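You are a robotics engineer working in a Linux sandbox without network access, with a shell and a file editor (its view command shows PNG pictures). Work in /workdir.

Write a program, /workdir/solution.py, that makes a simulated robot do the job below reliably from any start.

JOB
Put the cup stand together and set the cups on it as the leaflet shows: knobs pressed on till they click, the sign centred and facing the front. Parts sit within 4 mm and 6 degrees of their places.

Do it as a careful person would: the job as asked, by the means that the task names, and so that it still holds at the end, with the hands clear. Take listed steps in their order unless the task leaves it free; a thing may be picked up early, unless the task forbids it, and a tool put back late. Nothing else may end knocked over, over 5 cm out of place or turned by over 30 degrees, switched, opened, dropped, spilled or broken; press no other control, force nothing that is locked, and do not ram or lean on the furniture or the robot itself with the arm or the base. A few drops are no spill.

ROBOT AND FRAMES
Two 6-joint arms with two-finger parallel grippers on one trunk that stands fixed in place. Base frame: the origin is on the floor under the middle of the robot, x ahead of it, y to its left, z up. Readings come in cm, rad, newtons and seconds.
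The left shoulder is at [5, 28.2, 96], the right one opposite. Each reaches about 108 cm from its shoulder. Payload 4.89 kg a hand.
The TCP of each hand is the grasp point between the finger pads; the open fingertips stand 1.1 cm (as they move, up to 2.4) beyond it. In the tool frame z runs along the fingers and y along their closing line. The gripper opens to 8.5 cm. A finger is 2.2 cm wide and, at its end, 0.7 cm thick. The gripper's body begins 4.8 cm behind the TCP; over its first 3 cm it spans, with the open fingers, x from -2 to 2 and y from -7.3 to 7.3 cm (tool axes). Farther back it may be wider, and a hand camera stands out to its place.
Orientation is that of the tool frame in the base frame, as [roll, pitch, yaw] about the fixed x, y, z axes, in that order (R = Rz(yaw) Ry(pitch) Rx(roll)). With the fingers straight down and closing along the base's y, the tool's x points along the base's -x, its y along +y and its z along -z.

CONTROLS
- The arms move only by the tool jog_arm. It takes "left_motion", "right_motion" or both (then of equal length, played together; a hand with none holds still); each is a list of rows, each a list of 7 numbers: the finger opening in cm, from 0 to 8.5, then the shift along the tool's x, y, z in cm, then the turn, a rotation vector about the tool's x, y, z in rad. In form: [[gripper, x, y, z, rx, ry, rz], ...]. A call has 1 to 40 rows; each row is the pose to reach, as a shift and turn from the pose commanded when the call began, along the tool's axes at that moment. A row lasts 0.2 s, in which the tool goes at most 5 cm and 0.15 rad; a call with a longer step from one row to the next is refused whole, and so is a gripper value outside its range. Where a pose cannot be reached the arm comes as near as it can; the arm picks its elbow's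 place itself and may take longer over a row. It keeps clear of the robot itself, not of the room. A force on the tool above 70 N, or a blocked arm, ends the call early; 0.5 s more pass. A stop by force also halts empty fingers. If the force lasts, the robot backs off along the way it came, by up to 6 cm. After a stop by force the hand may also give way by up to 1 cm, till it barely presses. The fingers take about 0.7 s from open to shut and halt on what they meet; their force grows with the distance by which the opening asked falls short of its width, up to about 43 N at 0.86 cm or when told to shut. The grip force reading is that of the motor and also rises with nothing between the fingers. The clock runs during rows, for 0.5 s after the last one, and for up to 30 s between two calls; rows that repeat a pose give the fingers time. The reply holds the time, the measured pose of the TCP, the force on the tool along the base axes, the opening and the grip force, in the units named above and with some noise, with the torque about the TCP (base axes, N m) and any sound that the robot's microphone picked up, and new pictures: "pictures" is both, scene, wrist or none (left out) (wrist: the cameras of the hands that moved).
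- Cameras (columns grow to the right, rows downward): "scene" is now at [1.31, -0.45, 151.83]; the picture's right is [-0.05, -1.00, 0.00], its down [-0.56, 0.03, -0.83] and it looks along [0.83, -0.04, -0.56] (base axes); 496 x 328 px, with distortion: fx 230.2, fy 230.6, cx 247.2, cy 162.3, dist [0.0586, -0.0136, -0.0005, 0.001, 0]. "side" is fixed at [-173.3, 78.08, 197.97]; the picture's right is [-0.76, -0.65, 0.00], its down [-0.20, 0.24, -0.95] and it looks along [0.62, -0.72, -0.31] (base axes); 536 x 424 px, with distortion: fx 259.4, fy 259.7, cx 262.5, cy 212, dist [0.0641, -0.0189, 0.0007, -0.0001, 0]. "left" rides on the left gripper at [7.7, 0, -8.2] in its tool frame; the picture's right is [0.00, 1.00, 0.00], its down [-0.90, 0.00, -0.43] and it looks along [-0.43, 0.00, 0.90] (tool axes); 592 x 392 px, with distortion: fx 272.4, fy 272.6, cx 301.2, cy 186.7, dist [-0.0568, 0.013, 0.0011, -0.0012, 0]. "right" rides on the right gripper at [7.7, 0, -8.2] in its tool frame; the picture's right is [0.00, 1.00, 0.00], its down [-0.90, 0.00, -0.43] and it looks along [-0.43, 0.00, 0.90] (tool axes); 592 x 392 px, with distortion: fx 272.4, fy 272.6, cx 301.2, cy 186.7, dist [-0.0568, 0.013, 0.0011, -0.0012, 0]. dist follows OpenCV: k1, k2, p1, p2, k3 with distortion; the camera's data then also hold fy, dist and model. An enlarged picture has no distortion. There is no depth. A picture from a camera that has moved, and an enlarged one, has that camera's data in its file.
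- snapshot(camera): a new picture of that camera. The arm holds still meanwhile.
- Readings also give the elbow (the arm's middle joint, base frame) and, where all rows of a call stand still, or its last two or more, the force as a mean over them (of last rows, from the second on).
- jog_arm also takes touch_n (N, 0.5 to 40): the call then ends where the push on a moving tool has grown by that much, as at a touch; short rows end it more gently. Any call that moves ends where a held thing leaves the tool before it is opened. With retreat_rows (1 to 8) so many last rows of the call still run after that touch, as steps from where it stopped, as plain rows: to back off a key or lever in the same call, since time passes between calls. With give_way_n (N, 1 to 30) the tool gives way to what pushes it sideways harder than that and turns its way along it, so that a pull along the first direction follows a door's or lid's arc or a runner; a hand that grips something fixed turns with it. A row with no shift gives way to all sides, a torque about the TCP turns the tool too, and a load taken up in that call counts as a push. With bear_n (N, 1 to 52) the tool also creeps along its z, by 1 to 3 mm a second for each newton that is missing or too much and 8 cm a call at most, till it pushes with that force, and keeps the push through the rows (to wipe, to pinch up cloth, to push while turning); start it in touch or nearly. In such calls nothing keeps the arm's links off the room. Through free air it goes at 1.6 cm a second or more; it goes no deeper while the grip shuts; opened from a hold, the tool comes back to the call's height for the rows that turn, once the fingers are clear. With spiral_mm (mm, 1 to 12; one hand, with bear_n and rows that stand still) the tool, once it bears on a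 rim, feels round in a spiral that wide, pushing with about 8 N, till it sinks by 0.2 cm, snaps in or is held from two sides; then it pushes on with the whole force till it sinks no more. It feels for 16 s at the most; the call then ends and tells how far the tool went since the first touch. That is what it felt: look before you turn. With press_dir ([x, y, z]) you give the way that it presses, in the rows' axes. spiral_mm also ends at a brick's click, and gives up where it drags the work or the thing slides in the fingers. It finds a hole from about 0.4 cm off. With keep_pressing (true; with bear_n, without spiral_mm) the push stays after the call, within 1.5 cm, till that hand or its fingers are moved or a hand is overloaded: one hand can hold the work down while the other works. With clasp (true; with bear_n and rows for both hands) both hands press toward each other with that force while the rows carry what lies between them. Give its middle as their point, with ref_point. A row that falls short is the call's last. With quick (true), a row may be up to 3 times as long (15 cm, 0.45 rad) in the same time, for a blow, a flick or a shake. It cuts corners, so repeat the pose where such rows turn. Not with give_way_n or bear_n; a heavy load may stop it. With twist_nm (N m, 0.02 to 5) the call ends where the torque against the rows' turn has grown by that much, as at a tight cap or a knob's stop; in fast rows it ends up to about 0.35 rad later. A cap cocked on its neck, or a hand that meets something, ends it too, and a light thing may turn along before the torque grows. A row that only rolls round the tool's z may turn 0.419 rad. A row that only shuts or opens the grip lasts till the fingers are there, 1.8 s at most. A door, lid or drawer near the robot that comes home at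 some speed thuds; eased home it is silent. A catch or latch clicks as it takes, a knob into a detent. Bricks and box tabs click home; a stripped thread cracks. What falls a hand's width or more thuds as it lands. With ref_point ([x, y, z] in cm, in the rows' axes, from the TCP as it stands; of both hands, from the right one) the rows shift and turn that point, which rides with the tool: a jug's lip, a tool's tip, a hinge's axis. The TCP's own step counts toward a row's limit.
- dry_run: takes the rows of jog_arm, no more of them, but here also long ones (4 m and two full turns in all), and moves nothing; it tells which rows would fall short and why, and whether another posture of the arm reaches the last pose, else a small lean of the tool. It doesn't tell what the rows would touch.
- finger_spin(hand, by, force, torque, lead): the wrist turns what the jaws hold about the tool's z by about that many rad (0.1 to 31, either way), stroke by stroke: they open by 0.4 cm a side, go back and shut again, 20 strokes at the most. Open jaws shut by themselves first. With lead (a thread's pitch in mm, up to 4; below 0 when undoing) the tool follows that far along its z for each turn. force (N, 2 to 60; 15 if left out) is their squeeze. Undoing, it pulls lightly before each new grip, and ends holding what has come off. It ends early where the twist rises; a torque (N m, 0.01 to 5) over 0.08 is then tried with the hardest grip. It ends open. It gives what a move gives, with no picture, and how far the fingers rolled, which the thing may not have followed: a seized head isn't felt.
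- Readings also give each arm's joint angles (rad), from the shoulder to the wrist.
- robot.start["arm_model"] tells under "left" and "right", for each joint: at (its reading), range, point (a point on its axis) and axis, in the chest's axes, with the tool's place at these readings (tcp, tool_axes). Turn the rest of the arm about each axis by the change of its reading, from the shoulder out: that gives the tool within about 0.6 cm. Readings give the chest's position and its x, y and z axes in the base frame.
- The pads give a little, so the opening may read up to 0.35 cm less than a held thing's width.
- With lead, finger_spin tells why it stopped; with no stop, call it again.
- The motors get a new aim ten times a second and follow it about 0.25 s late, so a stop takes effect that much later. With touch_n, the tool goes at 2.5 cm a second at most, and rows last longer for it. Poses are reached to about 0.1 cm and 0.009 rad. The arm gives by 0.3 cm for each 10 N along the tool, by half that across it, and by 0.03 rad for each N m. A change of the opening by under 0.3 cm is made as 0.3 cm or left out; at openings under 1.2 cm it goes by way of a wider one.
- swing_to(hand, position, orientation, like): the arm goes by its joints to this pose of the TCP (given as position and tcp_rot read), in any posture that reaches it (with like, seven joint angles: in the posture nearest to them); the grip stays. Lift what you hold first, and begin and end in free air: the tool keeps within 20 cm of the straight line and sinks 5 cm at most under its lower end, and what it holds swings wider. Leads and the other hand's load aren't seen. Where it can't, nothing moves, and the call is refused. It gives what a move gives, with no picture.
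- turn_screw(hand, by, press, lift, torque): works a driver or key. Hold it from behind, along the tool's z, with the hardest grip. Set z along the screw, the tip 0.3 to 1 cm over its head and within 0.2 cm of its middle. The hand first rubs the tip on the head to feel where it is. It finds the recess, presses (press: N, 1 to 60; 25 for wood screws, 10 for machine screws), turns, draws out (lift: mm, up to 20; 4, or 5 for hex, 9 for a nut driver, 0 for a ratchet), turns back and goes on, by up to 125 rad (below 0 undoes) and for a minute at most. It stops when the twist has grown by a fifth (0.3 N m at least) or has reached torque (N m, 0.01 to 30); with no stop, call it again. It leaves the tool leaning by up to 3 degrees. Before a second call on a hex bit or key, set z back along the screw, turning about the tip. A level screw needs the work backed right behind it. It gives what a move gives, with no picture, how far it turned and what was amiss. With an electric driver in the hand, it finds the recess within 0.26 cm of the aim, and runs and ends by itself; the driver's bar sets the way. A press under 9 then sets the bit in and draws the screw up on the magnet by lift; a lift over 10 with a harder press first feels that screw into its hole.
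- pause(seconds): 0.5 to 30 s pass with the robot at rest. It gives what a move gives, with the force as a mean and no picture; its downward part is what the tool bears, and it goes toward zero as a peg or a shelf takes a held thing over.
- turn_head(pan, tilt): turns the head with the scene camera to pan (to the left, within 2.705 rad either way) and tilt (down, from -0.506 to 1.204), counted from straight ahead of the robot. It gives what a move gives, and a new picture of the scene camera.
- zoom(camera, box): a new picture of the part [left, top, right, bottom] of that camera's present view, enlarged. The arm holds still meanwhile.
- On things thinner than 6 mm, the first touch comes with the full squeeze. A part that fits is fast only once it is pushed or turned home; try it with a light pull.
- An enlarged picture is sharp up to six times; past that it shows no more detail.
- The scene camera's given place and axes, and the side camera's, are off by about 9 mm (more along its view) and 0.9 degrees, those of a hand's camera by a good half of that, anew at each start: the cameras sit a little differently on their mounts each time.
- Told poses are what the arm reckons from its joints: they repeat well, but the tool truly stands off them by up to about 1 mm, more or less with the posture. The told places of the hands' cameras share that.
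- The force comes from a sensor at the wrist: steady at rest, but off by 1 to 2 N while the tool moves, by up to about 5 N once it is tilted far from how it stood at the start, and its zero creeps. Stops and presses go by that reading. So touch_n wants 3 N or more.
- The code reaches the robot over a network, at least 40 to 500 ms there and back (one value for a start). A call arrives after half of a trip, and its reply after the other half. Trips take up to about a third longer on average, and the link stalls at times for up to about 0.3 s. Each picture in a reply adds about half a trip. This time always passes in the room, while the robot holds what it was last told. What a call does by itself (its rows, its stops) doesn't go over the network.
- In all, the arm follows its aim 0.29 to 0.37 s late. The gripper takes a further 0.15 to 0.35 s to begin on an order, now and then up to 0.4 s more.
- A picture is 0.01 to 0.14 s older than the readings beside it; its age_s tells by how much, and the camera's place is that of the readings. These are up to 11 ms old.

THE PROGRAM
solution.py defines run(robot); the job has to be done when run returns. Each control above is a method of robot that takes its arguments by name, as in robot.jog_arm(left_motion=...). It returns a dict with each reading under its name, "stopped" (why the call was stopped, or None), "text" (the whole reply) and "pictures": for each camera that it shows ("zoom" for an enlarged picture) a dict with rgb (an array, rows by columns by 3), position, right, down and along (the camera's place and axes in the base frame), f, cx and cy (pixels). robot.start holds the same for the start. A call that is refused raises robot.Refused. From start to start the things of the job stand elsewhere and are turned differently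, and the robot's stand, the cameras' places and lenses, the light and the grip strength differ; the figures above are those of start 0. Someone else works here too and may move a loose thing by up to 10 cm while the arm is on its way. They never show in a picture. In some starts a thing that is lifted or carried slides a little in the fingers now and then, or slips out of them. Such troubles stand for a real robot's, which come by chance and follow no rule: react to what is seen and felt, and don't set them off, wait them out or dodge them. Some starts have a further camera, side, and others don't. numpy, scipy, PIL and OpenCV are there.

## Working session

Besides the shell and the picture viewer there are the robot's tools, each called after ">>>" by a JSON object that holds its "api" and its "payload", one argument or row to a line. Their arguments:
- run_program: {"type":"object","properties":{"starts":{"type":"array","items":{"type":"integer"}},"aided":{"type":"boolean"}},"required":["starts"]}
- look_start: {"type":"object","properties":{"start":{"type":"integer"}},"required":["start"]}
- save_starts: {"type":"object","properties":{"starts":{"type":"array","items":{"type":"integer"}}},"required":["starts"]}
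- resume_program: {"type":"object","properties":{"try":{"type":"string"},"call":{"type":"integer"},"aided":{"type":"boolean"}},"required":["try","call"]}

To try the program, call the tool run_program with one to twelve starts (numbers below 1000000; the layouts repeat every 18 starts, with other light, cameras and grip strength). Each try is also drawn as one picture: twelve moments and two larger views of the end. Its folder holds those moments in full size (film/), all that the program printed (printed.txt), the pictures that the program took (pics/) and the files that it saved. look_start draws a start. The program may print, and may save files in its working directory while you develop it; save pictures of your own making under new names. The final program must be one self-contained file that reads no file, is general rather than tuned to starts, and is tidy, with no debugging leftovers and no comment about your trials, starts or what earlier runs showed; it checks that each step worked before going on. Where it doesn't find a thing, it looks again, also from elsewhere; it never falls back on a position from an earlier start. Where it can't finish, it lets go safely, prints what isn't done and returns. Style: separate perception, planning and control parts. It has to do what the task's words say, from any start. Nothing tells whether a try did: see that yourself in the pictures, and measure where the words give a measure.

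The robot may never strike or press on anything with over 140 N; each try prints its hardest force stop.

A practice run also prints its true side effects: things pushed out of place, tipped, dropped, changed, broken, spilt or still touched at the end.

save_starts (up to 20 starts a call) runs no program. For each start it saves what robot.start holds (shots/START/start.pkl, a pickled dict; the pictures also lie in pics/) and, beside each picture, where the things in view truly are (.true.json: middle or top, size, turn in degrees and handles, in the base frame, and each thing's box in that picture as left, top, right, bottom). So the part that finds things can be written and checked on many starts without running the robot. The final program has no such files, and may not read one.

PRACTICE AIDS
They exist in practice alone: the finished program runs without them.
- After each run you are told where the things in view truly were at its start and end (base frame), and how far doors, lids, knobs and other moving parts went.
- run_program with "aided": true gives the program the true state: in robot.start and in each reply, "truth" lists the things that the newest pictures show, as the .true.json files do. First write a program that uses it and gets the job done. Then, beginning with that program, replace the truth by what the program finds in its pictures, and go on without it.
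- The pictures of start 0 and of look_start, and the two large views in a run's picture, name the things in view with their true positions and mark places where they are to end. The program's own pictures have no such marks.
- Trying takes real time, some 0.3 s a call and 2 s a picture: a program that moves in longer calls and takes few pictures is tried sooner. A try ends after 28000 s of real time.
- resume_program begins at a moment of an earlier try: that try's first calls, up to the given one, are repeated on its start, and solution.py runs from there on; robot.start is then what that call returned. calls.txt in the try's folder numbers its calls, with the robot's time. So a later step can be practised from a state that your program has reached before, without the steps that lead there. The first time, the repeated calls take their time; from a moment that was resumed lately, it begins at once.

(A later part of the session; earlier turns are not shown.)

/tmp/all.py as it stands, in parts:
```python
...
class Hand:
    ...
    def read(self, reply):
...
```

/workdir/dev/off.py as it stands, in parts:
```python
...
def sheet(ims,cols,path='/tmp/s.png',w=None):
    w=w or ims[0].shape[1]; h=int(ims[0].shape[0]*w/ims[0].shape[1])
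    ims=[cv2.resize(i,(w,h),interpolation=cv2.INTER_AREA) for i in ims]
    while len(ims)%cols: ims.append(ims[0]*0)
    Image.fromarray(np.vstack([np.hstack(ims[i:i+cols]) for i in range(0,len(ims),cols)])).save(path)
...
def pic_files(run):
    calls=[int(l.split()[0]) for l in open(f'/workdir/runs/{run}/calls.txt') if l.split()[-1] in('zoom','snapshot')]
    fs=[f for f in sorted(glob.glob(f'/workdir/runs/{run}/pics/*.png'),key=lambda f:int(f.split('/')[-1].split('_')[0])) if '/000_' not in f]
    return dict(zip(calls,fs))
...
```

```bash
cd /workdir/dev; cat src/h_job.py
```

```text
# =============================================================================
# THE JOB
# =============================================================================

TRIES = 8
LOOK_HEIGHT = 4.5
LOW = 17.0


class Job:
    def __init__(self, robot):
        self.hands = [Hand(robot, side) for side in ("left", "right")]
        self.scene, self.missed = Scene(0.0), None

    def do(self):
        """Fills the first empty seat, again and again.  After a setback it frees the hands and looks anew."""
        tries, trouble = collections.Counter(), None
        while True:
            seat = next(iter(self.scene.empty_seats()), None)
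            tries[seat] += 1
            if tries[seat] > TRIES:
                raise trouble or Setback("the work does not get on")
            try:
                if not self.scene.things:
                    self.survey()
                elif trouble or not seat:
                    self.free_hands()
                    self.look_again()
                seat, trouble = next(iter(self.scene.empty_seats()), None), None
                if not seat:
                    return
                self.fill(seat)
            except Setback as setback:
                trouble = setback

    def finish(self):
        """Leaves both hands empty and clear, as far as that can be done."""
        self.free_hands()
        for hand in self.hands:
            with contextlib.suppress(Setback):
                self.rest(hand)

    # ---- Getting about ----

    def other(self, hand):
        return self.hands[hand is self.hands[0]]

    def go(self, hand, goal):
        """Takes a free way to the goal, and feels its way on the last stretch down among the things."""
        body, other = hand.body(), self.other(hand)
        obstacles = self.scene.obstacles(hand.load) + other.arm.solid(other.pose, other.body())
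        route = hand.arm.route(hand.pose, goal, body, obstacles, 2 if hand.load else 4)
        if route is None:
            raise Setback("there is no free way")
        route, descent = [hand.pose] + route, []
        while (len(route) > 1 and route[-1][2, 3] < route[-2][2, 3] - 0.3
               and body.moved(route[-1]).corners()[:, 2].min() < self.scene.height + LOW):
            descent.insert(0, route.pop())
        if route[1:] and not hand.follow(route[1:]) or descent and not hand.follow(descent, touch_n=2.5 * TOUCH):
            raise Setback(hand.stopped)
        if norm(hand.pose[:3, 3] - goal[:3, 3]) > 1:
            raise Setback("the arm fell short")

    def rest(self, hand):
        if apart(hand.pose, rest_pose(hand.arm)) > 1:
            self.go(hand, rest_pose(hand.arm))

    def travel(self, hand, goal):
        self.rest(self.other(hand))
        self.go(hand, goal)

    def free_hands(self):
        for hand, step in itertools.product(self.hands, (self.put_back, self.lay_down)):
            with contextlib.suppress(Setback):
                step(hand)

    # ---- Looking ----

    def look_at(self, hand, point, yaw, distance, tilt, points=None):
        floor = max(thing.corners()[:, 2].max() for thing in self.scene.things) + 2
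        self.travel(hand, view_pose(hand.arm, point, yaw, distance, tilt, floor))
        return hand.picture(points)

    def survey(self):
        """Finds the table and all that is on it, and calibrates the hands' cameras on the base."""
        pictures, albums = [], []
        for hand in self.hands:
            hand.mount = np.eye(4)
            hand.rise(SAFE_HEIGHT - 2 - hand.pose[2, 3], 4.0)
            for place in survey_poses(hand.arm):
                hand.move(place, 4.0)
                pictures.append(hand.picture())
            hand.move(rest_pose(hand.arm), 4.0)
        scene = self.scene = Scene(table_height(pictures))
        for hand in self.hands:
            albums.append([picture for picture in pictures if picture.hand is hand])
            hand.table_tint = table_tint(albums[-1], scene.height)
        survey = Survey(pictures, scene.height)
        scene.table = survey.table_outline()
        for scene.base in base_sightings(survey, scene):
            if calibrate(scene.base, [album + self.look_round_base(album[0].hand) for album in albums]):
                break
        else:
            raise Setback("the base was not found")
        scene.height, scene.centre, scene.things = scene.base.pose[2, 3], scene.base.pose[:2, 3].copy(), [scene.base]
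        survey = Survey(pictures, scene.height)
        scene.table = survey.table_outline()
        scene.leaflet = find_leaflet(survey, scene)
        find_packed(survey, scene)
        find_laid_out(survey, scene)
        scene.bare = survey.bare_table() | covered(Solid.union(thing.solid().grown(2.5) for thing in scene.things))
        self.search(pictures)

    def look_round_base(self, hand):
        base, pictures = self.scene.base, []
        for view in BASE_VIEWS:
            hand.move(view_pose(hand.arm, base.pose[:3, 3], *view, self.scene.height + 24), 4.0)
            pictures.append(hand.picture(base.corners()))
        hand.move(rest_pose(hand.arm), 4.0)
        return pictures

    def look_again(self):
        pictures = []
        for hand in self.hands:
            for place in survey_poses(hand.arm):
                self.travel(hand, place)
                pictures.append(hand.picture())
        refresh(self.scene, pictures)
        self.search(pictures)

    def search(self, pictures):
        """Looks, from more and more places, for the parts that are missing, and takes a look at the sign's face and ends."""
        scene = self.scene
        for hand in (None, *self.hands):
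            if hand and any(missing(scene, seat) for seat in scene.seats):
                views = search_views(hand.arm, np.append(scene.centre, scene.height))
                pictures = pictures + [self.look_at(hand, *view) for view in views]
            for seat in scene.seats:
                if missing(scene, seat) and seat is next(s for s in scene.seats if s.name == seat.name):
                    self.find_strays(Survey(pictures, scene.height), seat)
        for sign in scene.others(*scene.stand()):
            if sign.shape is SIGN:
                picture = self.look_at(self.hands[1], sign.middle(), 0, 34, 0.5, sign.solid().grown(1.5).corners())
                face_print(sign, picture)
                track(scene, [sign], [picture], ON_TABLE, 0.5, guesses=nudges(sign))

    def find_strays(self, survey, seat):
        """Takes a close look at each place where the pictures may show a missing part for the seat."""
        scene = self.scene
        find_packed(survey, scene)
        for thing in stray_sightings(survey, scene, seat)[:missing(scene, seat) + 2] if missing(scene, seat) else []:
            hand = min(self.hands, key=lambda hand: norm(hand.arm.shoulder - thing.middle()))
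            around = thing.solid().grown(3.0).corners()
            pictures = [self.look_at(hand, thing.middle(), *view, around) for view in CHECK_VIEWS]
            if identify(scene, thing, pictures):
                scene.things.append(thing)
            if not missing(scene, seat):
                break

    # ---- Handling a part ----

    def take(self, transfer):
        hand, thing, grip = transfer.hand, transfer.thing, transfer.grip
        hand.grip = grip.opening
        self.travel(hand, hand.arm.drawn_in(shift(z=LOOK_HEIGHT) @ transfer.start @ grip.pose))
        if not track(self.scene, [thing], [hand.picture(thing.corners())], ON_TABLE, 0.8):
            if thing.shape not in PACKED_DEPTH or thing is self.missed:
                self.scene.forget(thing)
            self.missed = thing
            raise Setback(f"the {thing.name} is not where it was")
        thing.pose = transfer.start = like_pose(thing.shape, thing.pose, transfer.start)
        self.grasp(transfer, shift(z=3.0) @ thing.pose @ grip.pose)

    def grasp(self, transfer, approach):
        hand, thing, grip = transfer.hand, transfer.thing, transfer.grip
        hand.transfer = transfer
        hand.move(approach, 1.0)
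        if not hand.move(thing.pose @ grip.pose, 0.5, touch_n=TOUCH):
            raise Setback(f"the fingers met something beside the {thing.name}")
        hand.set_fingers(0)
        if not hand.holds():
            raise Setback(f"the fingers missed the {thing.name}")
        hand.load, hand.hold = thing, inverse(grip.pose)

    def lift(self, hand):
        if not hand.rise(lift_out(hand.load), 0.5) or not hand.holds():
            raise Setback(f"the {hand.load.name} did not come up")

    def check_hold(self, hand, pictures):
        """Measures how the part lies in the fingers.  False if the pictures do not tell."""
        if not hand.holds():
            raise Setback(f"the {hand.load.name} has left the fingers")
        found = track_load(self.scene, hand.load, pictures, hand.pads())
        hand.hold = inverse(hand.pose) @ hand.load.pose
        return found

    def let_go(self, hand, way=UP):
        opening, hand.load, hand.transfer = hand.transfer.grip.opening, None, None
        hand.set_fingers(opening)
        hand.move(hand.arm.drawn_in(shift(*LOOK_HEIGHT * way) @ hand.pose, 0.5), 1.0)

    def hand_over(self, transfer):
        """Passes the load to the other hand."""
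        giver, thing, taker, grip = transfer.hand, transfer.thing, transfer.onward.hand, transfer.onward.grip
        self.travel(giver, transfer.goal @ transfer.grip.pose)
        taker.grip = grip.opening
        self.go(taker, thing.pose @ grip.pose @ shift(z=-7.0))
        self.check_hold(giver, [hand.picture(thing.corners()) for hand in self.hands])
        try:
            self.grasp(transfer.onward, thing.pose @ grip.pose @ shift(z=-5.0))
        finally:
            leaver = giver if taker.load else taker
            self.let_go(leaver, -leaver.pose[:3, 2])

    def lower(self, hand, home, depth):
        """Lowers the load, with care at the rim of a hollow so deep, until it rests.  Tells how far above home."""
        def proud():
            return hand.pose[2, 3] - home[2, 3]

        free = hand.sink(proud() - depth - 0.3) and hand.creep(proud() - max(depth - 0.5, 0)) and hand.sink(proud() + HOVER)
        if free or not hand.holds():
            raise Setback(f"the {hand.load.name} found nothing to rest on")
        return proud()

    def feel_in(self, hand, home, depth):
        """Feels about for the hollow until the load rests at home, or well below where it rested on the rim."""
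        spots, heights = pecks(home), {}
        while spots:
            spot = spots.pop(0)
            hand.settle(shift(*spot, hand.pose[2, 3] - home[2, 3]) @ home)
            heights[spot] = self.lower(hand, home, depth)
            inside = np.clip(max(heights.values()) - depth / 2, 0.1 + depth / 4, 0.8 * depth)
            if heights[spot] < inside:
                return True
            hand.rise(0.3 + depth * (heights[spot] < depth - 0.2), 0.4)
            spots = [tried for tried in heights if heights[tried] < inside] + spots
        return False

    def push_in(self, hand, home, depth):
        """Lowers the load until it rests, feels round in a spiral if that is on a rim, and presses it down.

        The sign may end higher than home, as it may have slid in the fingers unseen.
        """
        def proud():
            return hand.pose[2, 3] - home[2, 3]

        if hand.sink(proud() + HOVER) or not hand.holds():
            raise Setback(f"the {hand.load.name} found nothing to rest on")
        if proud() > depth - 0.25:
            hand.press(10, spiral_mm=3)
        if proud() > 0.3:
            hand.press(12, 1.0)
        return proud() < (0.85 if hand.load.shape is SIGN else 0.45) * depth

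    def set_in(self, hand, home, depth):
        return (self.feel_in if hand.load.shape in (SIDE, POST, CUP) else self.push_in)(hand, home, depth)

    def put_down(self, hand, place, depth=0.0):
        """Sets the load down at the place, which may lie so deep in a hollow."""
        thing = hand.load
        self.travel(hand, shift(z=depth + HOVER) @ place @ inverse(hand.hold))
        self.check_hold(hand, [hand.picture(thing.corners())])
        home = place @ inverse(hand.hold)
        hand.settle(shift(z=depth + HOVER) @ home)
        if thing.shape in PACKED_DEPTH and depth:
            down = self.set_in(hand, home, depth)
        else:
            down = not hand.sink(depth + HOVER + 0.5) and hand.pose[2, 3] < home[2, 3] + 1.0
        if not down:
            raise Setback(f"the {thing.name} cannot be set down")
        self.let_go(hand)
        thing.pose = place

    def put_back(self, hand):
        """Empties the hand: a part that it still holds goes back to where it came from."""
        if hand.load:
            hand.set_fingers(0)
            if hand.holds():
                hand.rise(3.0)
                return self.put_down(hand, hand.transfer.start, socket_depth(hand.load))
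            self.scene.forget(hand.load)
        if hand.transfer:
            self.let_go(hand)

    def lay_down(self, hand):
        """Lowers what the hand holds until it rests on something, and lets go.  Where it ends is yet to be seen."""
        if hand.load:
            self.scene.forget(hand.load)
            drop = hand.load.corners()[:, 2].min() - self.scene.height + 0.5
            hand.move(shift(z=-drop) @ hand.pose, 0.3, touch_n=TOUCH)
            self.let_go(hand)

    def set_aside(self, transfer):
        hand, thing = transfer.hand, transfer.thing
        self.take(transfer)
        self.lift(hand)
        self.put_down(hand, transfer.goal)
        if not track(self.scene, [thing], [hand.picture(thing.corners())], ON_TABLE, 0.8):
            self.scene.forget(thing)
            raise Setback(f"the {thing.name} is not where it was put")

    # ---- The base ----

    def place_base(self):
        scene = self.scene
        site = plan_site(scene, self.hands)
        later = scene.foreseen(site, scene.steps[2][-1])
        for knob in sorted(scene.loose(scene.steps[2][-1]), key=lambda thing: thing.pose[0, 3]):
            if knob in in_the_way(scene, site) or taking_cost(later, self.hands, knob, knob.pose) > 6:
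                transfer = plan_parking(scene, self.hands, knob, swept(scene.base, site), later)
                if not transfer:
                    scene.forget(knob)
                    raise Setback("a knob cannot be set aside")
                self.set_aside(transfer)
        if misfit(scene.base, site) < (0.5, 0.03):
            return
        transfer = plan_slide(scene, self.hands, site)
        if not transfer:
            raise Setback("the base cannot be slid")
        hand = transfer.hand
        self.take(transfer)
        hand.follow([place @ inverse(hand.hold) for place in slide(scene.base.pose, site, 0.6)[1:]])
        self.let_go(hand)
        scene.base.pose = site
        pictures = [self.look_at(hand, site[:3, 3], *view) for view in BASE_VIEWS[:2]]
        if not relocate(scene, [scene.base], Survey(pictures, scene.height)):
            raise Setback("the base is not where it was slid")

    # ---- Filling a seat ----

    def fill(self, seat):
        """Fills the seat, or takes one step toward that.  What lies loose on the stand is dealt with first."""
        scene = self.scene
        if missing(scene, seat):
            raise Setback(f"a {seat.name} was not found")
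        riders = scene.riders()
        if not riders and scene.stand() == [scene.base]:
            self.place_base()
        things = [thing for thing in scene.loose(seat) if thing in riders or not riders]
        transfer = things and plan_seat(scene, self.hands, seat, things)
        if transfer:
            return self.bring(transfer, seat)
        detours = [plan_stopover(scene, self.hands, thing, seat) for thing in things]
        detours += [plan_parking(scene, self.hands, thing, Solid.of(), scene) for thing in riders if not things]
        if not any(detours):
            for thing in things or riders:
                scene.forget(thing)
            raise Setback(f"the {seat.name} cannot be brought to its seat")
        self.set_aside(min(filter(None, detours), key=lambda transfer: transfer.cost))

    def bring(self, transfer, seat):
        self.take(transfer)
        self.lift(transfer.hand)
        if transfer.onward:
            self.hand_over(transfer)
            transfer = transfer.onward
        hand, thing = transfer.hand, transfer.thing
        above = shift(z=seat.depth + HOVER) @ transfer.goal
        self.travel(hand, above @ inverse(hand.hold))
        for _ in range(3):
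            if not self.line_up(hand, seat):
                self.look_from_higher(hand, seat)
            if self.insert(hand, seat):
                break
        else:
            raise Setback(f"the {seat.name} does not go in")
        self.let_go(hand)
        thing.pose = like_pose(seat.shape, self.scene.place_of(seat), thing.pose)
        if not (seat.shape is KNOB and hand.sounds or self.sits_well(hand, seat, thing)):
            raise Setback(f"the {seat.name} is not seen to sit well")
        seat.part = thing

    def aim(self, hand, seat, height=0.0):
        """The tool's pose at which the held part would be so high over its seat."""
        place = self.scene.place_of(seat) @ shift(z=height)
        return like_pose(seat.shape, place, hand.load.pose) @ inverse(hand.hold)

    def measure(self, hand, seat, spread=SETTLED, slack=0.4):
        """Sees in one picture how the part lies in the fingers and where the stand is.  False if it does not tell."""
        scene, place = self.scene, self.scene.place_of(seat)
        around = np.vstack([hand.load.corners(), Solid.of(((-4, 4), (-4, 4), (-2, 0))).moved(place).corners()])
        pictures = [hand.picture(around)]
        return self.check_hold(hand, pictures) and track(scene, scene.stand(), pictures, spread, slack, place)

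    def line_up(self, hand, seat):
        """Brings the held part to just above its seat.  False if the pictures are of no help in that."""
        for _ in range(3):
            if not self.measure(hand, seat):
                return False
            goal = self.aim(hand, seat, seat.depth + HOVER)
            off, angle = misfit(hand.load, goal @ hand.hold)
            hand.settle(goal)
            if off < 0.3 and angle < 0.04:
                break
        return True

    def look_from_higher(self, hand, seat):
        self.go(hand, hand.arm.drawn_in(self.aim(hand, seat, seat.depth + HOVER + 6)))
        if not self.measure(hand, seat, ON_TABLE, 0.8):
            raise Setback(f"the {seat.name} and its seat cannot be made out")
        self.go(hand, self.aim(hand, seat, seat.depth + HOVER))

    def insert(self, hand, seat):
        """Lowers the part into its seat and presses it home.  False, with the part lifted again, if it does not go in."""
        home, hand.sounds = self.aim(hand, seat), ""
        done = self.set_in(hand, home, seat.depth)
        proud = hand.pose[2, 3] - home[2, 3]
        if not done:
            hand.rise(seat.depth + HOVER - proud, 0.4)
        elif seat.shape is KNOB:
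            for force in (20, 35, 52):
                if not hand.sounds:
                    hand.press(force, 1.4)
        elif seat.shape is not CUP and proud > 0.15:
            hand.press(12, 1.0)
        return done

    def sits_well(self, hand, seat, thing):
        """Looks at the part, from one place after another, until it is seen to sit well."""
        scene, pictures = self.scene, []
        points = np.vstack([thing.corners(), Solid.of(((-7, 7), (-7, 7), (0, 0))).moved(thing.pose).corners()])
        for view in CHECK_VIEWS:
            pictures.append(self.look_at(hand, points.mean(0), *view, points))
            if seat.shape in (POST, SIGN) and len(pictures) < 2 or not track(scene, scene.stand(), pictures, ON_TABLE, 1.0):
                continue
            place = thing.pose = like_pose(seat.shape, scene.place_of(seat), thing.pose)
            guesses = {CUP: tilts(thing, 0.14), SIGN: nudges(thing)}.get(seat.shape, [])
            if track(scene, [thing], pictures, IN_SEAT, 0.5, guesses=guesses) and is_seated(seat, place, thing):
                thing.pose = thing.pose if seat.shape in (POST, SIGN) else place
                return True
        if not identify(scene, thing, pictures):
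            scene.forget(thing)
        return False


def run(robot):
    job = Job(robot)
    try:
        job.do()
    except Setback as setback:
        print(f"Stopped, because {setback}.")
    job.finish()
    undone = collections.Counter(seat.name for seat in job.scene.empty_seats())
    if undone:
        print("Not in place:", ", ".join(f"{count} x {name}" for name, count in undone.items()))
```

```bash
cd /workdir/dev; cat wrap.py show.sh; cat off.py; ls ../runs | tail -30
```

```text
# ======== DEV ========
import os, time, pickle, traceback, sys
from PIL import Image
np.set_printoptions(precision=2, suppress=True, linewidth=200)
_LOG = open("dev.log", "w"); _N = [0, 0]; _JOB = []; _Q = [False]
def _log(*a): print(*a, file=_LOG, flush=True)
def _six(T): return np.r_[T[:3, 3], np.degrees(turn_vector(T[:3, :3]))]
class _Robot:
    def __init__(s, r): s._r = r; s.start = r.start; s.Refused = r.Refused
    def __getattr__(s, k):
        f = getattr(s._r, k)
        def g(*a, **kw):
            r = f(*a, **kw); _N[0] += 1
            if k == "jog_arm":
                side = "left" if "left_motion" in kw else "right"; m = kw[side + "_motion"]
                o = {a: b for a, b in kw.items() if "motion" not in a and a not in ("pictures", "press_dir")}
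                extra = {a: b for a, b in r.items() if not a.startswith(("left_", "right_", "chest", "head")) and a not in ("t", "text", "pictures", "stopped", "truth") and "joints allow" not in a and "stopped in" not in a}
                _log(f" {'~' if _Q[0] else '#'}{_N[0]} t{r['t']:.0f} {side[0]} n{len(m)} g{m[-1][0]:.1f}", o or "", "->", np.array(r[side + "_position"]), "op", r[side + "_opening"], "F", r[side + "_wrist_force"], "T", r[side + "_wrist_torque"], (r["stopped"] or "").split("; the commanded")[0].replace("the force on the tool changed by as much as was asked", "TOUCH"), extra or "")
            elif k not in ("zoom", "snapshot"): _log(f" #{_N[0]} {k}", kw, r.get("stopped"))
            return r
        return g
def _overlay(p, things, others):
    im = (255 * np.clip(p.rgb * (110 / p.rgb.mean()) / 255, 0, 1) ** .8).astype(np.uint8); k = 900 / im.shape[1]
    im = cv2.resize(im, None, fx=k, fy=k, interpolation=cv2.INTER_CUBIC)
    r = visible_edges(things, others, p, p.pose[:3, 3])
    for u in p.pixels(r[:, MID]) if len(r) else []:
        cv2.circle(im, tuple(int(v) for v in np.round(((u + .5) * k - .5) * 16)), 24, (0, 255, 0), -1, cv2.LINE_AA, 4)
    return im
def _dump(things): return [(t.shape.name, t.pose.copy(), t.colour) for t in things]
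_track, _fit, _last = track, fit, [None]
def fit(*a, **k):
    _last[0] = _fit(*a, **k); return _last[0]
def track(scene, things, pictures, spread, slack, pivot=None, guesses=()):
    before = things[0].pose.copy(); P = before if pivot is None else pivot.copy()
    ok = _track(scene, things, pictures, spread, slack, pivot, guesses); m = _last[0]; _N[1] += 1
    if guesses and ok: m = _fit(things, pictures, (.01,) * 3 + (.001,) * 3, .1, scene.others(*things))
    name = f"f{_N[1]:03d}_{things[0].shape.name.replace(' ', '')}"
    _log(f"  {name} #{_N[0]} sup {m.support:.2f}/{m.weakest:.2f} n {m.seen:.0f} d", _six(inverse(P) @ (things[0].pose @ inverse(before) if ok else m.motion) @ P), "OK" if ok else "BAD")
    shown = things if ok else [t.moved(m.motion) for t in things]
    Image.fromarray(_overlay(pictures[-1], shown, scene.others(*things))).save(name + ".jpg", quality=80)
    return ok
_tl = track_load
def track_load(scene, thing, pictures, pads):
    before = thing.pose.copy(); ok = _tl(scene, thing, pictures, pads); _N[1] += 1
    m = _fit([thing], pictures, (.01,) * 3 + (.001,) * 3, .1, scene.others(thing), pads)
    name = f"f{_N[1]:03d}_held{thing.shape.name}"
    _log(f"  {name} #{_N[0]} sup {m.support:.2f}/{m.weakest:.2f} n {m.seen:.0f} d", _six(inverse(pads) @ thing.pose @ inverse(before) @ pads), "OK" if ok else "BAD")
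    Image.fromarray(_overlay(pictures[-1], [thing], scene.others(thing))).save(name + ".jpg", quality=80)
    return ok
_lower = Job.lower
def _low(self, hand, home, depth):
    _Q[0] = True; a = hand.pose @ hand.hold; n = _N[0]
    try: h = _lower(self, hand, home, depth)
    finally: _Q[0] = False
    b = home @ hand.hold
    _log(f"  peck #{n}-{_N[0]} at", (a[:3, 3] - b[:3, 3]) @ self.scene.base.pose[:3, :3], f"h {h:.2f} end", ((hand.pose @ hand.hold)[:3, 3] - b[:3, 3]) @ self.scene.base.pose[:3, :3], "F", hand.force, f"Ty {hand.torque @ hand.pose[:3, 1]:.2f}", "T" if hand.stopped else "")
    return h
Job.lower = _low
def _trace(name):
    f = getattr(Job, name)
    def g(self, *a, **k):
        d = []
        for x in a:
            if isinstance(x, Transfer): d.append(f"{x.thing.name} {x.hand.side} cost {x.cost:.1f} grip {x.grip.pose[:3, 3]} tilt {math.acos(min(1, -x.grip.pose[2, 2])):.2f}")
            if isinstance(x, Seat): d.append(f"{x.name} {x.pose[:3, 3]}")
            if isinstance(x, np.ndarray) and x.shape == (4, 4): d.append(str(x[:3, 3]))
        _log(name.upper(), *d)
        if name == "search" and self.scene.last_seen: _save(self)
        if name == "insert": home = self.aim(*a); place = self.scene.place_of(a[1]); hold = a[0].hold.copy(); n0 = _N[0]
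        try:
            r = f(self, *a, **k)
            if name == "insert": _log("  SEATED", a[1].shape.name, a[0].side, r, _N[0] - n0, (a[0].pose[:3, 3] - home[:3, 3]) @ place[:3, :3], "toolx", (home[:3, 0] @ place[:3, :3]))
            if name == "insert" and not r: _SET.append(f"#{_N[0]} retry {a[1].name}")
        except Setback as e:
            if not hasattr(e, "told"):
                e.told = 1; _log("SETBACK", e); _SET.append(f"#{_N[0]} {e}"[:100])
                if len([s for s in _SET if "retry" not in s]) > _MAXSET: raise RuntimeError("too many setbacks")
            raise
        if name in ("fill", "survey", "look_again"): _save(self)
        if name in ("survey", "look_again"): _log("  things", len(self.scene.things), "missing", sorted({s.name for s in self.scene.seats if missing(self.scene, s)}), "empty", sum(not s.part for s in self.scene.seats))
        if name == "survey": _log("  base", _six(self.scene.base.pose), [_six(h.mount) for h in self.hands])
        if name == "fill" and a[0].shape in (POST, SIGN): _log("  misfit", np.array(misfit(a[0].part, self.scene.place_of(a[0]))) * (1, 57.3) if a[0].part else None)
        return r
    setattr(Job, name, g)
_SET = []
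def _save(job):
    sc = job.scene
    pickle.dump(dict(table=sc.table, bare=sc.bare, height=sc.height, centre=sc.centre, leaflet=sc.leaflet and sc.leaflet.pose, things=_dump(sc.things), last_seen=sc.last_seen,
                     parts=[sc.things.index(s.part) if s.part else None for s in sc.seats], base=sc.things.index(sc.base),
                     hands=[(h.mount, h.table_tint, h.lens, h.grip) for h in job.hands], n=_N[0]), open(f"state_{_N[0]}.pkl", "wb"))
def _restore(job, path):
    D = pickle.load(open(path, "rb")); sc = job.scene = Scene(D["height"]); sc.table = D["table"]; sc.centre = D["centre"]; sc.bare = D["bare"]
    names = {s.name: s for s in (BASE, SIDE, SHELF, KNOB, POST, SIGN, CUP, RACK, HOLDER)}
    sc.leaflet = Thing(LEAFLET, D["leaflet"]); sc.things = [Thing(names[n], rigid(P), c) for n, P, c in D["things"]]; sc.base = sc.things[D["base"]]
    for s, k in zip(sc.seats, D["parts"]): s.part = None if k is None else sc.things[k]
    for h, (m, t, l, g) in zip(job.hands, D["hands"]): h.mount, h.table_tint, h.lens, h.grip = m, t, l, g
    _N[0] = D["n"]
_RESUME = None; _MAXSET = 6
for _n in ("survey", "take", "lift", "set_aside", "place_base", "fill", "line_up", "insert", "put_down", "lay_down", "bring", "search", "sits_well", "look_again", "find_strays", "look_from_higher", "hand_over"):
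    if hasattr(Job, _n): _trace(_n)
_init = Job.__init__
def _new(self, robot):
    if _RESUME: robot.start = dict(robot.start, pictures={"left": None, "right": None})
    _init(self, robot); _JOB.append(self)
    if _RESUME: _restore(self, _RESUME)
Job.__init__ = _new
_run = run
def run(robot):
    t0 = time.time()
    try: _run(_Robot(robot))
    except Exception:
        _log(traceback.format_exc()); print(traceback.format_exc()[-150:])
    sc = _JOB[0].scene
    print("calls", _N[0], "real", round(time.time() - t0), "setbacks", _SET)
    if sc and sc.things: pickle.dump((sc.table, sc.leaflet and sc.leaflet.pose, _dump(sc.things), [h.mount for h in _JOB[0].hands]), open("scene.pkl", "wb"))
_ident = identify
def identify(scene, thing, pictures):
    a = _six(thing.pose); r = _ident(scene, thing, pictures); _log("  identify", thing.name, a, "->", _six(thing.pose), r); return r
_face = face_shows
def face_shows(*a):
    r = _face(*a); _log("  face", r); return r
_gone = is_gone
def is_gone(scene, thing, pictures):
    r = _gone(scene, thing, pictures); _log("  gone?", thing.name, thing.pose[:3, 3], f"{_last[0].support:.2f} {_last[0].seen:.0f}", r); return r
#!/bin/bash
# show.sh run from to : log lines between call numbers, without plain moves unless 4th arg
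python - "$@" <<'PY'
import sys,re
r,a,b=sys.argv[1],int(sys.argv[2]),int(sys.argv[3]); n=0
for l in open(f'/workdir/runs/{r}/dev.log'):
    m=re.match(r' #(\d+)',l) or re.match(r'  f\d+_\w+ #(\d+)',l)
    if m: n=int(m.group(1))
    if a<=n<=b:
        if len(sys.argv)<5 and (l.startswith(" ~") or re.match(r' #\d+ t\d+ . n\d+ g[\d.]+  -> .*\] +$',l.rstrip('\n')) or l.startswith(('LIFT','LET_GO','  misfit [0. 0.]')) or (l.startswith('  gone?') and 'False' in l)): continue
        print(re.sub(' +',' ',l.rstrip())[:170])
PY
"""offline helpers"""
import sys, glob, pickle, time, types
from PIL import Image
SRC=''.join(open(f).read() for f in sorted(glob.glob('/workdir/dev/src/*.py')))
exec(compile(SRC,'/tmp/all.py','exec')); open('/tmp/all.py','w').write(SRC)
np.set_printoptions(precision=2,suppress=True,linewidth=200)
def load_log(path):
    D=pickle.load(open(path,'rb')); hands={s:types.SimpleNamespace(side=s,mount=np.eye(4)) for s in('left','right')}
    pics=[]
    for d in D['log']:
        p=Picture(d['data'],hands[d['side']],fingers(d['opening']).grown(.3).moved(d['pose'])); p.tag=d['tag']; p.tool=d['pose']; pics.append(p)
    return D['truth'],hands,pics
def true_things(truth,z=73):
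    out=[]
    for t in truth:
        for key,sh in (('stand base',BASE),('stepped',SIDE),('post',POST),('shelf',SHELF),('sipping cup',CUP),('cup sign',SIGN),('black knob',KNOB)):
            if key in t['name']:
                out.append(Thing(sh,upright(*t['centre'][:2],t['foot_top_z'][0],math.radians(t['yaw'])),t['name'].split()[0] if sh is CUP else ''))
    return out
def overlay(p,things,others=(),k=1.5):
    im=(255*np.clip(p.rgb*(110/p.rgb.mean())/255,0,1)**.8).astype(np.uint8); im=cv2.resize(im,None,fx=k,fy=k,interpolation=cv2.INTER_CUBIC)
    if things:
        r=visible_edges(things,others,p,p.pose[:3,3])
        for u in p.pixels(r[:,MID]) if len(r) else []: cv2.circle(im,tuple(np.round(((u+.5)*k-.5)*16).astype(int)),20,(0,255,0),-1,cv2.LINE_AA,4)
    return im
def sheet(ims,cols,path='/tmp/s.png',w=None):
    w=w or ims[0].shape[1]; h=int(ims[0].shape[0]*w/ims[0].shape[1])
    ims=[cv2.resize(i,(w,h),interpolation=cv2.INTER_AREA) for i in ims]
    while len(ims)%cols: ims.append(ims[0]*0)
    Image.fromarray(np.vstack([np.hstack(ims[i:i+cols]) for i in range(0,len(ims),cols)])).save(path)
def six(T): return np.r_[T[:3,3],np.degrees(turn_vector(T[:3,:3]))]
def load_scenes():
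    out={}; names={s.name:s for s in (BASE,SIDE,SHELF,KNOB,POST,SIGN,CUP,RACK,HOLDER)}
    for k,(table,leaf,things) in pickle.load(open('/workdir/dev/scenes.pkl','rb')).items():
        sc=Scene(73.); sc.bare=GRID[...,1]<46; sc.table=table; sc.leaflet=Thing(LEAFLET,leaf); sc.things=[Thing(names[n],P.copy(),c) for n,P,c in things]; sc.base=sc.things[0]; sc.centre=sc.base.pose[:2,3].copy()
        for t in sc.things:
            if t.shape is SIGN and t.pose[0,1]<0: t.pose=t.pose@upright(0,0,0,math.pi)
        out[k]=sc
    return out
ARMS=[types.SimpleNamespace(side=s,arm=Arm(s)) for s in('left','right')]
import json
NAMES={s.name:s for s in (BASE,SIDE,SHELF,KNOB,POST,SIGN,CUP,RACK,HOLDER)}
def load_pic(path,mount,opening,side='left',tint=None):
    d=json.load(open(path[:-4]+'.json')); d['rgb']=np.asarray(Image.open(path).convert('RGB'))
    tool=rigid(pose(d['position'],np.array([d['right'],d['down'],d['along']]).T))@inverse(CAMERA)
    h=types.SimpleNamespace(side=side,mount=mount,table_tint=tint,pose=tool,opening=opening)
    p=Picture(d,h); p.tool=tool; return p
def load_state(path):
    D=pickle.load(open(path,'rb')); sc=Scene(D['height']); sc.table=D['table']; sc.centre=D['centre']; sc.bare=D.get('bare',np.ones(GRID.shape[:2],bool)); sc.leaflet=Thing(LEAFLET,D['leaflet'])
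    sc.things=[Thing(NAMES[n],rigid(P),c) for n,P,c in D['things']]; sc.base=sc.things[D['base']]
    for s,k in zip(sc.seats,D['parts']): s.part=None if k is None else sc.things[k]
    sc.last_seen=D.get('last_seen',{})
    return sc,D['hands']
def load_survey(run):
    hands={s:types.SimpleNamespace(side=s,mount=np.eye(4),table_tint=None) for s in('left','right')}; out=[]
    fs=[f for f in sorted(glob.glob(f'/workdir/runs/{run}/pics/*.png')) if '/000_' not in f]
    for f,side in zip(fs,'llrrllllrrrr'):
        p=load_pic(f,None,8.5); p.hand=hands['left' if side=='l' else 'right']; out.append(p)
    return hands,out
import re,functools
@functools.cache
def pic_files(run):
    calls=[int(l.split()[0]) for l in open(f'/workdir/runs/{run}/calls.txt') if l.split()[-1] in('zoom','snapshot')]
    fs=[f for f in sorted(glob.glob(f'/workdir/runs/{run}/pics/*.png'),key=lambda f:int(f.split('/')[-1].split('_')[0])) if '/000_' not in f]
    return dict(zip(calls,fs))
def state_before(run,call):
    fs=[f for f in glob.glob(f'/workdir/runs/{run}/state_*.pkl') if int(f.split('_')[-1][:-4])<=call]
    return load_state(max(fs,key=lambda f:int(f.split('_')[-1][:-4])))
def pic_at(run,call):
    """the picture of that call, with the hand that moved last"""
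    for l in open(f'/workdir/runs/{run}/dev.log'):
        m=re.match(r' #(\d+) t\d+ (.) n.* op ([\d.]+)',l)
        if m and int(m.group(1))<call: s,op=m.group(2),float(m.group(3))
    sc,hands=state_before(run,max(call,70)); k=int(s=='r')
    p=load_pic(pic_files(run)[call],hands[k][0],op,['left','right'][k],hands[k][1]); p.opening=op; return p
def held_cases(shape,runs):
    out=[]
    for run in runs:
        first=False
        for l in open(f'/workdir/runs/{run}/dev.log'):
            m=re.match(r'BRING (.*?) (left|right) cost \S+ grip \[(.*?)\] tilt (\S+)',l)
            if m:
                name=m.group(1); pos=np.array(m.group(3).split(),float); first=name.endswith(shape.name)
                if first: g=min(grips(shape),key=lambda g:norm(g.pose[:3,3]-pos)+abs(math.acos(min(1,-g.pose[2,2]))-float(m.group(4)))); tilt=float(m.group(4))*np.sign(g.pose[0,2]+1e-9)
            m=re.match(r'  f\d+_held\w+ #(\d+)',l)
            if m and first: out.append((run,int(m.group(1)),name,g,tilt)); first=False
    return out
RUNS16=[f'016_start{k}' for k in (114,115,118,119,121,122,124)]
020_start131
020_start132
020_start133
020_start134
020_start135
020_start136
021_start115
021_start130
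021_start134
021_start137
021_start138
021_start139
021_start140
021_start141
021_start142
021_start143
021_start144
021_start145
022_start146
022_start147
022_start148
022_start149
022_start150
022_start151
022_start152
022_start153
022_start154
022_start155
022_start156
022_start157
```

```bash
cd /workdir/dev; for x in "018_start117 338 350" "021_start115 50 64" "022_start149 118 134" "022_start153 104 130"; do echo "== $x"; ./show.sh $x all | cut -c1-190; done; grep -c HAND_OVER ../runs/022*/dev.log
```

```text
== 018_start117 338 350
 #338 t824 r n3 g3.5 -> [65.07 19.68 78.81] op 3.52 F [-0.4, 0.9, 0.1]
 #339 t826 r n7 g3.5 {'touch_n': 5.0} -> [65.17 19.63 75.7 ] op 3.52 F [-1.1, 0.1, 0.4]
 #340 t827 r n1 g0.0 -> [65.17 19.63 75.71] op 1.76 F [-1.2, 0.4, 0.5]
LIFT
 #341 t829 r n7 g0.0 -> [65.19 19.62 78.73] op 1.76 F [-0.7, 0.9, -0.7]
 #342 t838 r n40 g0.0 -> [84.96 -5.65 92.91] op 1.48 F [-0.5, 1.0, -0.1]
 #343 t839 r n1 g0.0 -> [84.97 -5.52 93.03] op 1.48 F [-0.5, 0.4, -0.6]
 #344 t842 r n3 g0.0 {'touch_n': 12.5} -> [84.96 -5.65 86.84] op 1.48 F [-0.5, 0.2, 0.0]
LINE_UP knob [10. -1.5 8.9]
 f112_heldknob #345 sup 0.16/0.13 n 6 d [ 0. -0. 0. 0. 0. 0.] BAD
LOOK_FROM_HIGHER knob [10. -1.5 8.9]
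 #346 t844 r n6 g0.0 -> [84.96 -5.64 92.96] op 1.48 F [-0.3, 0.9, -0.7]
 f113_heldknob #347 sup 0.14/0.11 n 6 d [ 0. -0. 0. -0. -0. -0.] BAD
SETBACK the knob and its seat cannot be made out
LAY_DOWN
 #348 t845 r n1 g0.0 -> [84.97 -5.64 92.96] op 1.48 F [-0.4, 0.9, -0.6]
 #349 t846 r n4 g0.0 -> [84.94 -5.62 95.99] op 1.48 F [-0.3, 0.9, -0.5]
PUT_DOWN [65.16 19.61 73.1 ]
 #350 t854 r n34 g0.0 -> [65.19 19.61 94.16] op 1.48 F [-0.2, 1.2, 0.5]
== 021_start115 50 64
 f004_knob #50 sup 0.99/0.99 n 24 d [-0.05 -0.02 0. 0. 0. -0.45] OK
SET_ASIDE knob left cost 0.2 grip [0. 0. 2.64] tilt 0.00
TAKE knob left cost 0.2 grip [0. 0. 2.64] tilt 0.00
 #51 t144 l n12 g3.5 -> [69.66 -2.87 80.05] op 3.47 F [-0.3, 0.7, -0.5] T [-0.09, -0.02, 0.02]
 f005_knob #52 sup 1.00/1.00 n 24 d [-0.02 0.19 0. 0. 0. 3.36] OK
 #53 t145 l n3 g3.5 -> [69.66 -2.74 78.66] op 3.47 F [-0.1, 0.3, 0.5] T [-0.03, 0.01, 0.01]
 #54 t147 l n6 g3.5 {'touch_n': 5.0} -> [69.68 -2.65 75.67] op 3.47 F [-0.6, -0.3, -0.3] T [0.05, -0.08, 0.02]
 #55 t149 l n1 g0.0 -> [69.68 -2.65 75.67] op 1.77 F [0.1, -0.2, 0.1] T [0.04, 0.02, 0.02]
LIFT
 #56 t151 l n7 g0.0 -> [69.69 -2.69 78.67] op 1.67 F [0.1, -0.2, -0.3] T [0.05, 0.01, 0.01]
PUT_DOWN [67.6 9.6 73.03]
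 #57 t154 l n13 g0.0 -> [67.71 9.59 81.68] op 1.67 F [-0.5, -0.6, 0.0] T [0.1, -0.06, 0.0]
 #58 t157 l n3 g0.0 {'touch_n': 12.5} -> [67.6 9.63 76.98] op 1.67 F [0.0, -0.2, 0.1] T [0.04, 0.0, 0.01]
 f006_heldknob #59 sup 0.33/0.24 n 8 d [-0. 0. 0. -0. 0. -0.] BAD
 #60 t159 l n2 g0.0 -> [67.61 9.63 76.99] op 1.67 F [-0.1, 0.0, -0.1] T [0.01, -0.01, 0.02]
 #61 t163 l n15 g0.0 {'touch_n': 5.0} -> [67.63 9.61 75.39] op 1.67 F [-0.5, 0.3, 4.1] T [0.03, 0.04, 0.02]
SETBACK the knob cannot be set down
 #62 t164 l n1 g0.0 -> [67.63 9.61 75.39] op 1.67 F [-1.9, 0.7, 6.7] T [0.11, 0.05, 0.01]
 #63 t165 l n4 g0.0 -> [67.56 9.61 78.14] op 1.67 F [-0.4, 0.1, -0.8] T [0.0, -0.04, 0.0]
PUT_DOWN [69.66 -2.7 73.03]
 #64 t169 l n13 g0.0 -> [69.7 -2.7 81.35] op 1.67 F [-0.2, 0.3, 0.0] T [-0.03, -0.02, 0.02]
== 022_start149 118 134
 #118 t323 r n25 g3.5 -> [ 79.26 -22.32 80.22] op 3.48 F [0.1, 0.6, -0.5] T [-0.1, 0.01, 0.0]
 f017_knob #119 sup 1.00/1.00 n 24 d [-0.04 -0.02 0. 0. 0. 0.7 ] OK
 #120 t325 r n3 g3.5 -> [ 79.14 -22.32 78.71] op 3.48 F [0.1, 0.3, -0.2] T [-0.06, 0.01, 0.01]
 #121 t326 r n6 g3.5 {'touch_n': 5.0} -> [ 79.17 -22.36 75.77] op 3.48 F [0.3, 0.1, -0.2] T [-0.02, 0.04, 0.01]
 #122 t328 r n1 g0.0 -> [ 79.16 -22.36 75.77] op 1.77 F [0.3, 0.4, 0.1] T [-0.06, 0.04, 0.0]
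LIFT
 #123 t330 r n7 g0.0 -> [ 79.18 -22.37 78.74] op 1.77 F [0.4, 0.5, -0.6] T [-0.07, 0.06, 0.0]
PUT_DOWN [ 73.6 -54. 73.08]
 #124 t338 r n35 g0.0 -> [ 73.54 -53.93 84.65] op 1.37 F [0.2, 0.1, -0.3] T [-0.03, 0.04, 0.0]
 #125 t342 r n6 g0.0 {'touch_n': 12.5} -> [ 73.61 -54.08 77.1 ] op 1.37 F [0.1, 0.5, 0.0] T [-0.08, 0.03, 0.01]
SETBACK the knob has left the fingers
LAY_DOWN
 #127 t343 r n1 g0.0 -> [ 73.6 -54.07 77.1 ] op 1.37 F [0.1, 0.4, 0.0] T [-0.07, 0.02, 0.01]
 #128 t344 r n1 g3.5 -> [ 73.6 -54.07 77.1 ] op 3.55 F [0.2, 0.4, 0.3] T [-0.07, 0.04, 0.01]
 #129 t346 r n6 g3.5 -> [ 73.54 -54.04 81.54] op 3.55 F [0.3, 0.6, -1.1] T [-0.1, 0.04, 0.0]
LAY_DOWN
LOOK_AGAIN
 #130 t350 r n14 g3.5 -> [ 49.98 -42.11 114.02] op 3.55 F [0.4, -0.2, -0.2] T [0.02, 0.06, 0.01]
 #131 t352 l n4 g3.5 -> [ 58.07 36.99 113.93] op 3.51 F [-0.6, 0.0, -0.6] T [0.0, -0.09, 0.01]
 #133 t354 l n10 g3.5 -> [ 62.1 9. 114.05] op 3.51 F [-0.6, 0.5, -0.4] T [-0.06, -0.08, 0.0]
== 022_start153 104 130
 #104 t310 r n12 g3.5 {'touch_n': 12.5} -> [ 70.62 -15.35 80.14] op 3.47 F [0.3, 0.3, 1.3] T [-0.02, 0.04, 0.01]
 f014_knob #105 sup 1.00/1.00 n 24 d [-0.14 -0.06 0. 0. 0. -0.16] OK
 #106 t312 r n3 g3.5 -> [ 70.49 -15.45 78.65] op 3.47 F [0.2, -0.3, 0.8] T [0.05, 0.02, 0.01]
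 #107 t315 r n7 g3.5 {'touch_n': 5.0} -> [ 70.53 -15.42 75.57] op 3.47 F [0.2, 0.0, 0.3] T [0.01, 0.02, -0.01]
 #108 t316 r n1 g0.0 -> [ 70.52 -15.42 75.59] op 1.76 F [0.5, 0.2, 0.9] T [-0.01, 0.07, 0.0]
LIFT
 #109 t319 r n7 g0.0 -> [ 70.5 -15.42 78.59] op 1.76 F [0.5, 0.4, -0.1] T [-0.05, 0.07, -0.02]
PUT_DOWN [ 76.4 -42.8 72.99]
 #110 t328 r n38 g0.0 -> [ 76.42 -42.7 92.64] op 1.44 F [0.0, 0.6, 0.5] T [-0.1, 0.0, -0.01]
 #111 t335 r n9 g0.0 {'touch_n': 12.5} -> [ 76.4 -42.78 76.97] op 1.44 F [0.6, 0.0, 0.8] T [0.01, 0.08, 0.0]
 f015_heldknob #112 sup 0.64/0.54 n 6 d [-0.18 -0.01 -0.06 0. -5.44 0. ] OK
 #113 t339 r n14 g0.0 -> [ 76.39 -42.73 76.89] op 1.44 F [0.5, 0.8, 0.2] T [-0.11, 0.07, 0.0]
 #114 t340 r n2 g0.0 -> [ 76.38 -42.81 76.9 ] op 1.44 F [0.3, 0.9, 0.1] T [-0.12, 0.04, 0.01]
 #115 t344 r n15 g0.0 {'touch_n': 5.0} -> [ 76.41 -42.83 75.32] op 1.44 F [-1.0, 0.8, 4.6] T [-0.09, 0.06, 0.03]
SETBACK the knob cannot be set down
LAY_DOWN
 #116 t346 r n1 g0.0 -> [ 76.41 -42.83 75.32] op 1.44 F [-0.6, 0.6, 4.5] T [-0.05, 0.1, 0.02]
 #117 t347 r n4 g0.0 -> [ 76.39 -42.81 78.09] op 1.44 F [0.6, 0.9, 0.0] T [-0.12, 0.09, -0.01]
PUT_DOWN [ 70.48 -15.41 72.99]
 #118 t355 r n33 g0.0 -> [ 70.3 -15.39 92.22] op 1.44 F [0.4, 0.4, 0.4] T [-0.05, 0.04, 0.0]
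 #119 t362 r n12 g0.0 {'touch_n': 12.5} -> [ 70.51 -15.41 78.27] op 1.44 F [0.8, 0.8, -0.2] T [-0.1, 0.1, -0.01]
 f016_heldknob #120 sup 0.58/0.47 n 6 d [ 0.02 -0.01 0.01 -0. 0. 0. ] OK
 #121 t364 r n3 g0.0 -> [ 70.37 -15.39 78.28] op 1.4 F [0.9, 0.1, -0.6] T [-0.02, 0.12, 0.0]
 #122 t365 r n2 g0.0 -> [ 70.5 -15.4 78.28] op 1.4 F [0.4, 0.5, -0.1] T [-0.08, 0.06, 0.01]
 #123 t366 r n2 g0.0 -> [ 70.5 -15.4 78.28] op 1.4 F [0.5, 0.6, -0.2] T [-0.09, 0.05, 0.01]
 #124 t373 r n27 g0.0 {'touch_n': 5.0} -> [ 70.46 -15.38 75.32] op 1.4 F [0.0, 0.8, 0.1] T [-0.11, -0.01, 0.02] stopped in row 27 (right hand): TOUCH
 #125 t374 r n1 g3.5 -> [ 70.46 -15.38 75.34] op 3.47 F [-0.1, 0.4, 0.9] T [-0.04, 0.01, 0.01]
 #126 t376 r n6 g3.5 -> [ 70.48 -15.37 79.81] op 3.47 F [-0.3, 0.1, 0.1] T [0.02, -0.06, -0.01]
LAY_DOWN
LOOK_AGAIN
 #127 t383 r n30 g3.5 -> [ 50.18 -42.04 114.05] op 3.47 F [1.0, 0.2, 1.0] T [-0.01, 0.16, -0.01]
 #128 t385 l n4 g3.5 -> [ 58.02 36.95 113.95] op 3.47 F [-0.3, -0.5, 0.0] T [0.04, -0.06, 0.05]
 #130 t388 l n10 g3.5 -> [ 61.88 9. 114.15] op 3.47 F [0.2, -0.4, -0.3] T [0.04, 0.0, 0.03]
../runs/022_start146/dev.log:0
../runs/022_start147/dev.log:1
../runs/022_start148/dev.log:0
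../runs/022_start149/dev.log:1
../runs/022_start150/dev.log:0
../runs/022_start151/dev.log:0
../runs/022_start152/dev.log:0
../runs/022_start153/dev.log:0
../runs/022_start154/dev.log:0
../runs/022_start155/dev.log:1
../runs/022_start156/dev.log:0
../runs/022_start157/dev.log:0
```

```bash
cd /workdir/dev; cat > /tmp/k1.py <<'E'
exec(open('/workdir/dev/off.py').read())
ims=[]
for run,call in (('018_start117',345),('018_start117',347),('021_start115',59),('022_start153',112),('022_start153',120),('022_start153',105)):
    try:
        f=pic_files(run)[call]; im=np.asarray(Image.open(f).convert('RGB')).astype(float)
        ims.append((255*np.clip(im*(120/im.mean())/255,0,1)**.7).astype(np.uint8))
    except Exception as e: print(run,call,e)
sheet(ims,3,'/tmp/s.png',560)
E
python /tmp/k1.py; tail -5 ../runs/022_start149/printed.txt | cut -c1-600
```

```text
calls 412 real 1499 setbacks ['#126 the knob has left the fingers', '#216 retry DROP side', '#219 dropped', '#295 retry DROP shelf', '#298 dropped', '#356 retry DROP shelf', '#359 dropped']
```

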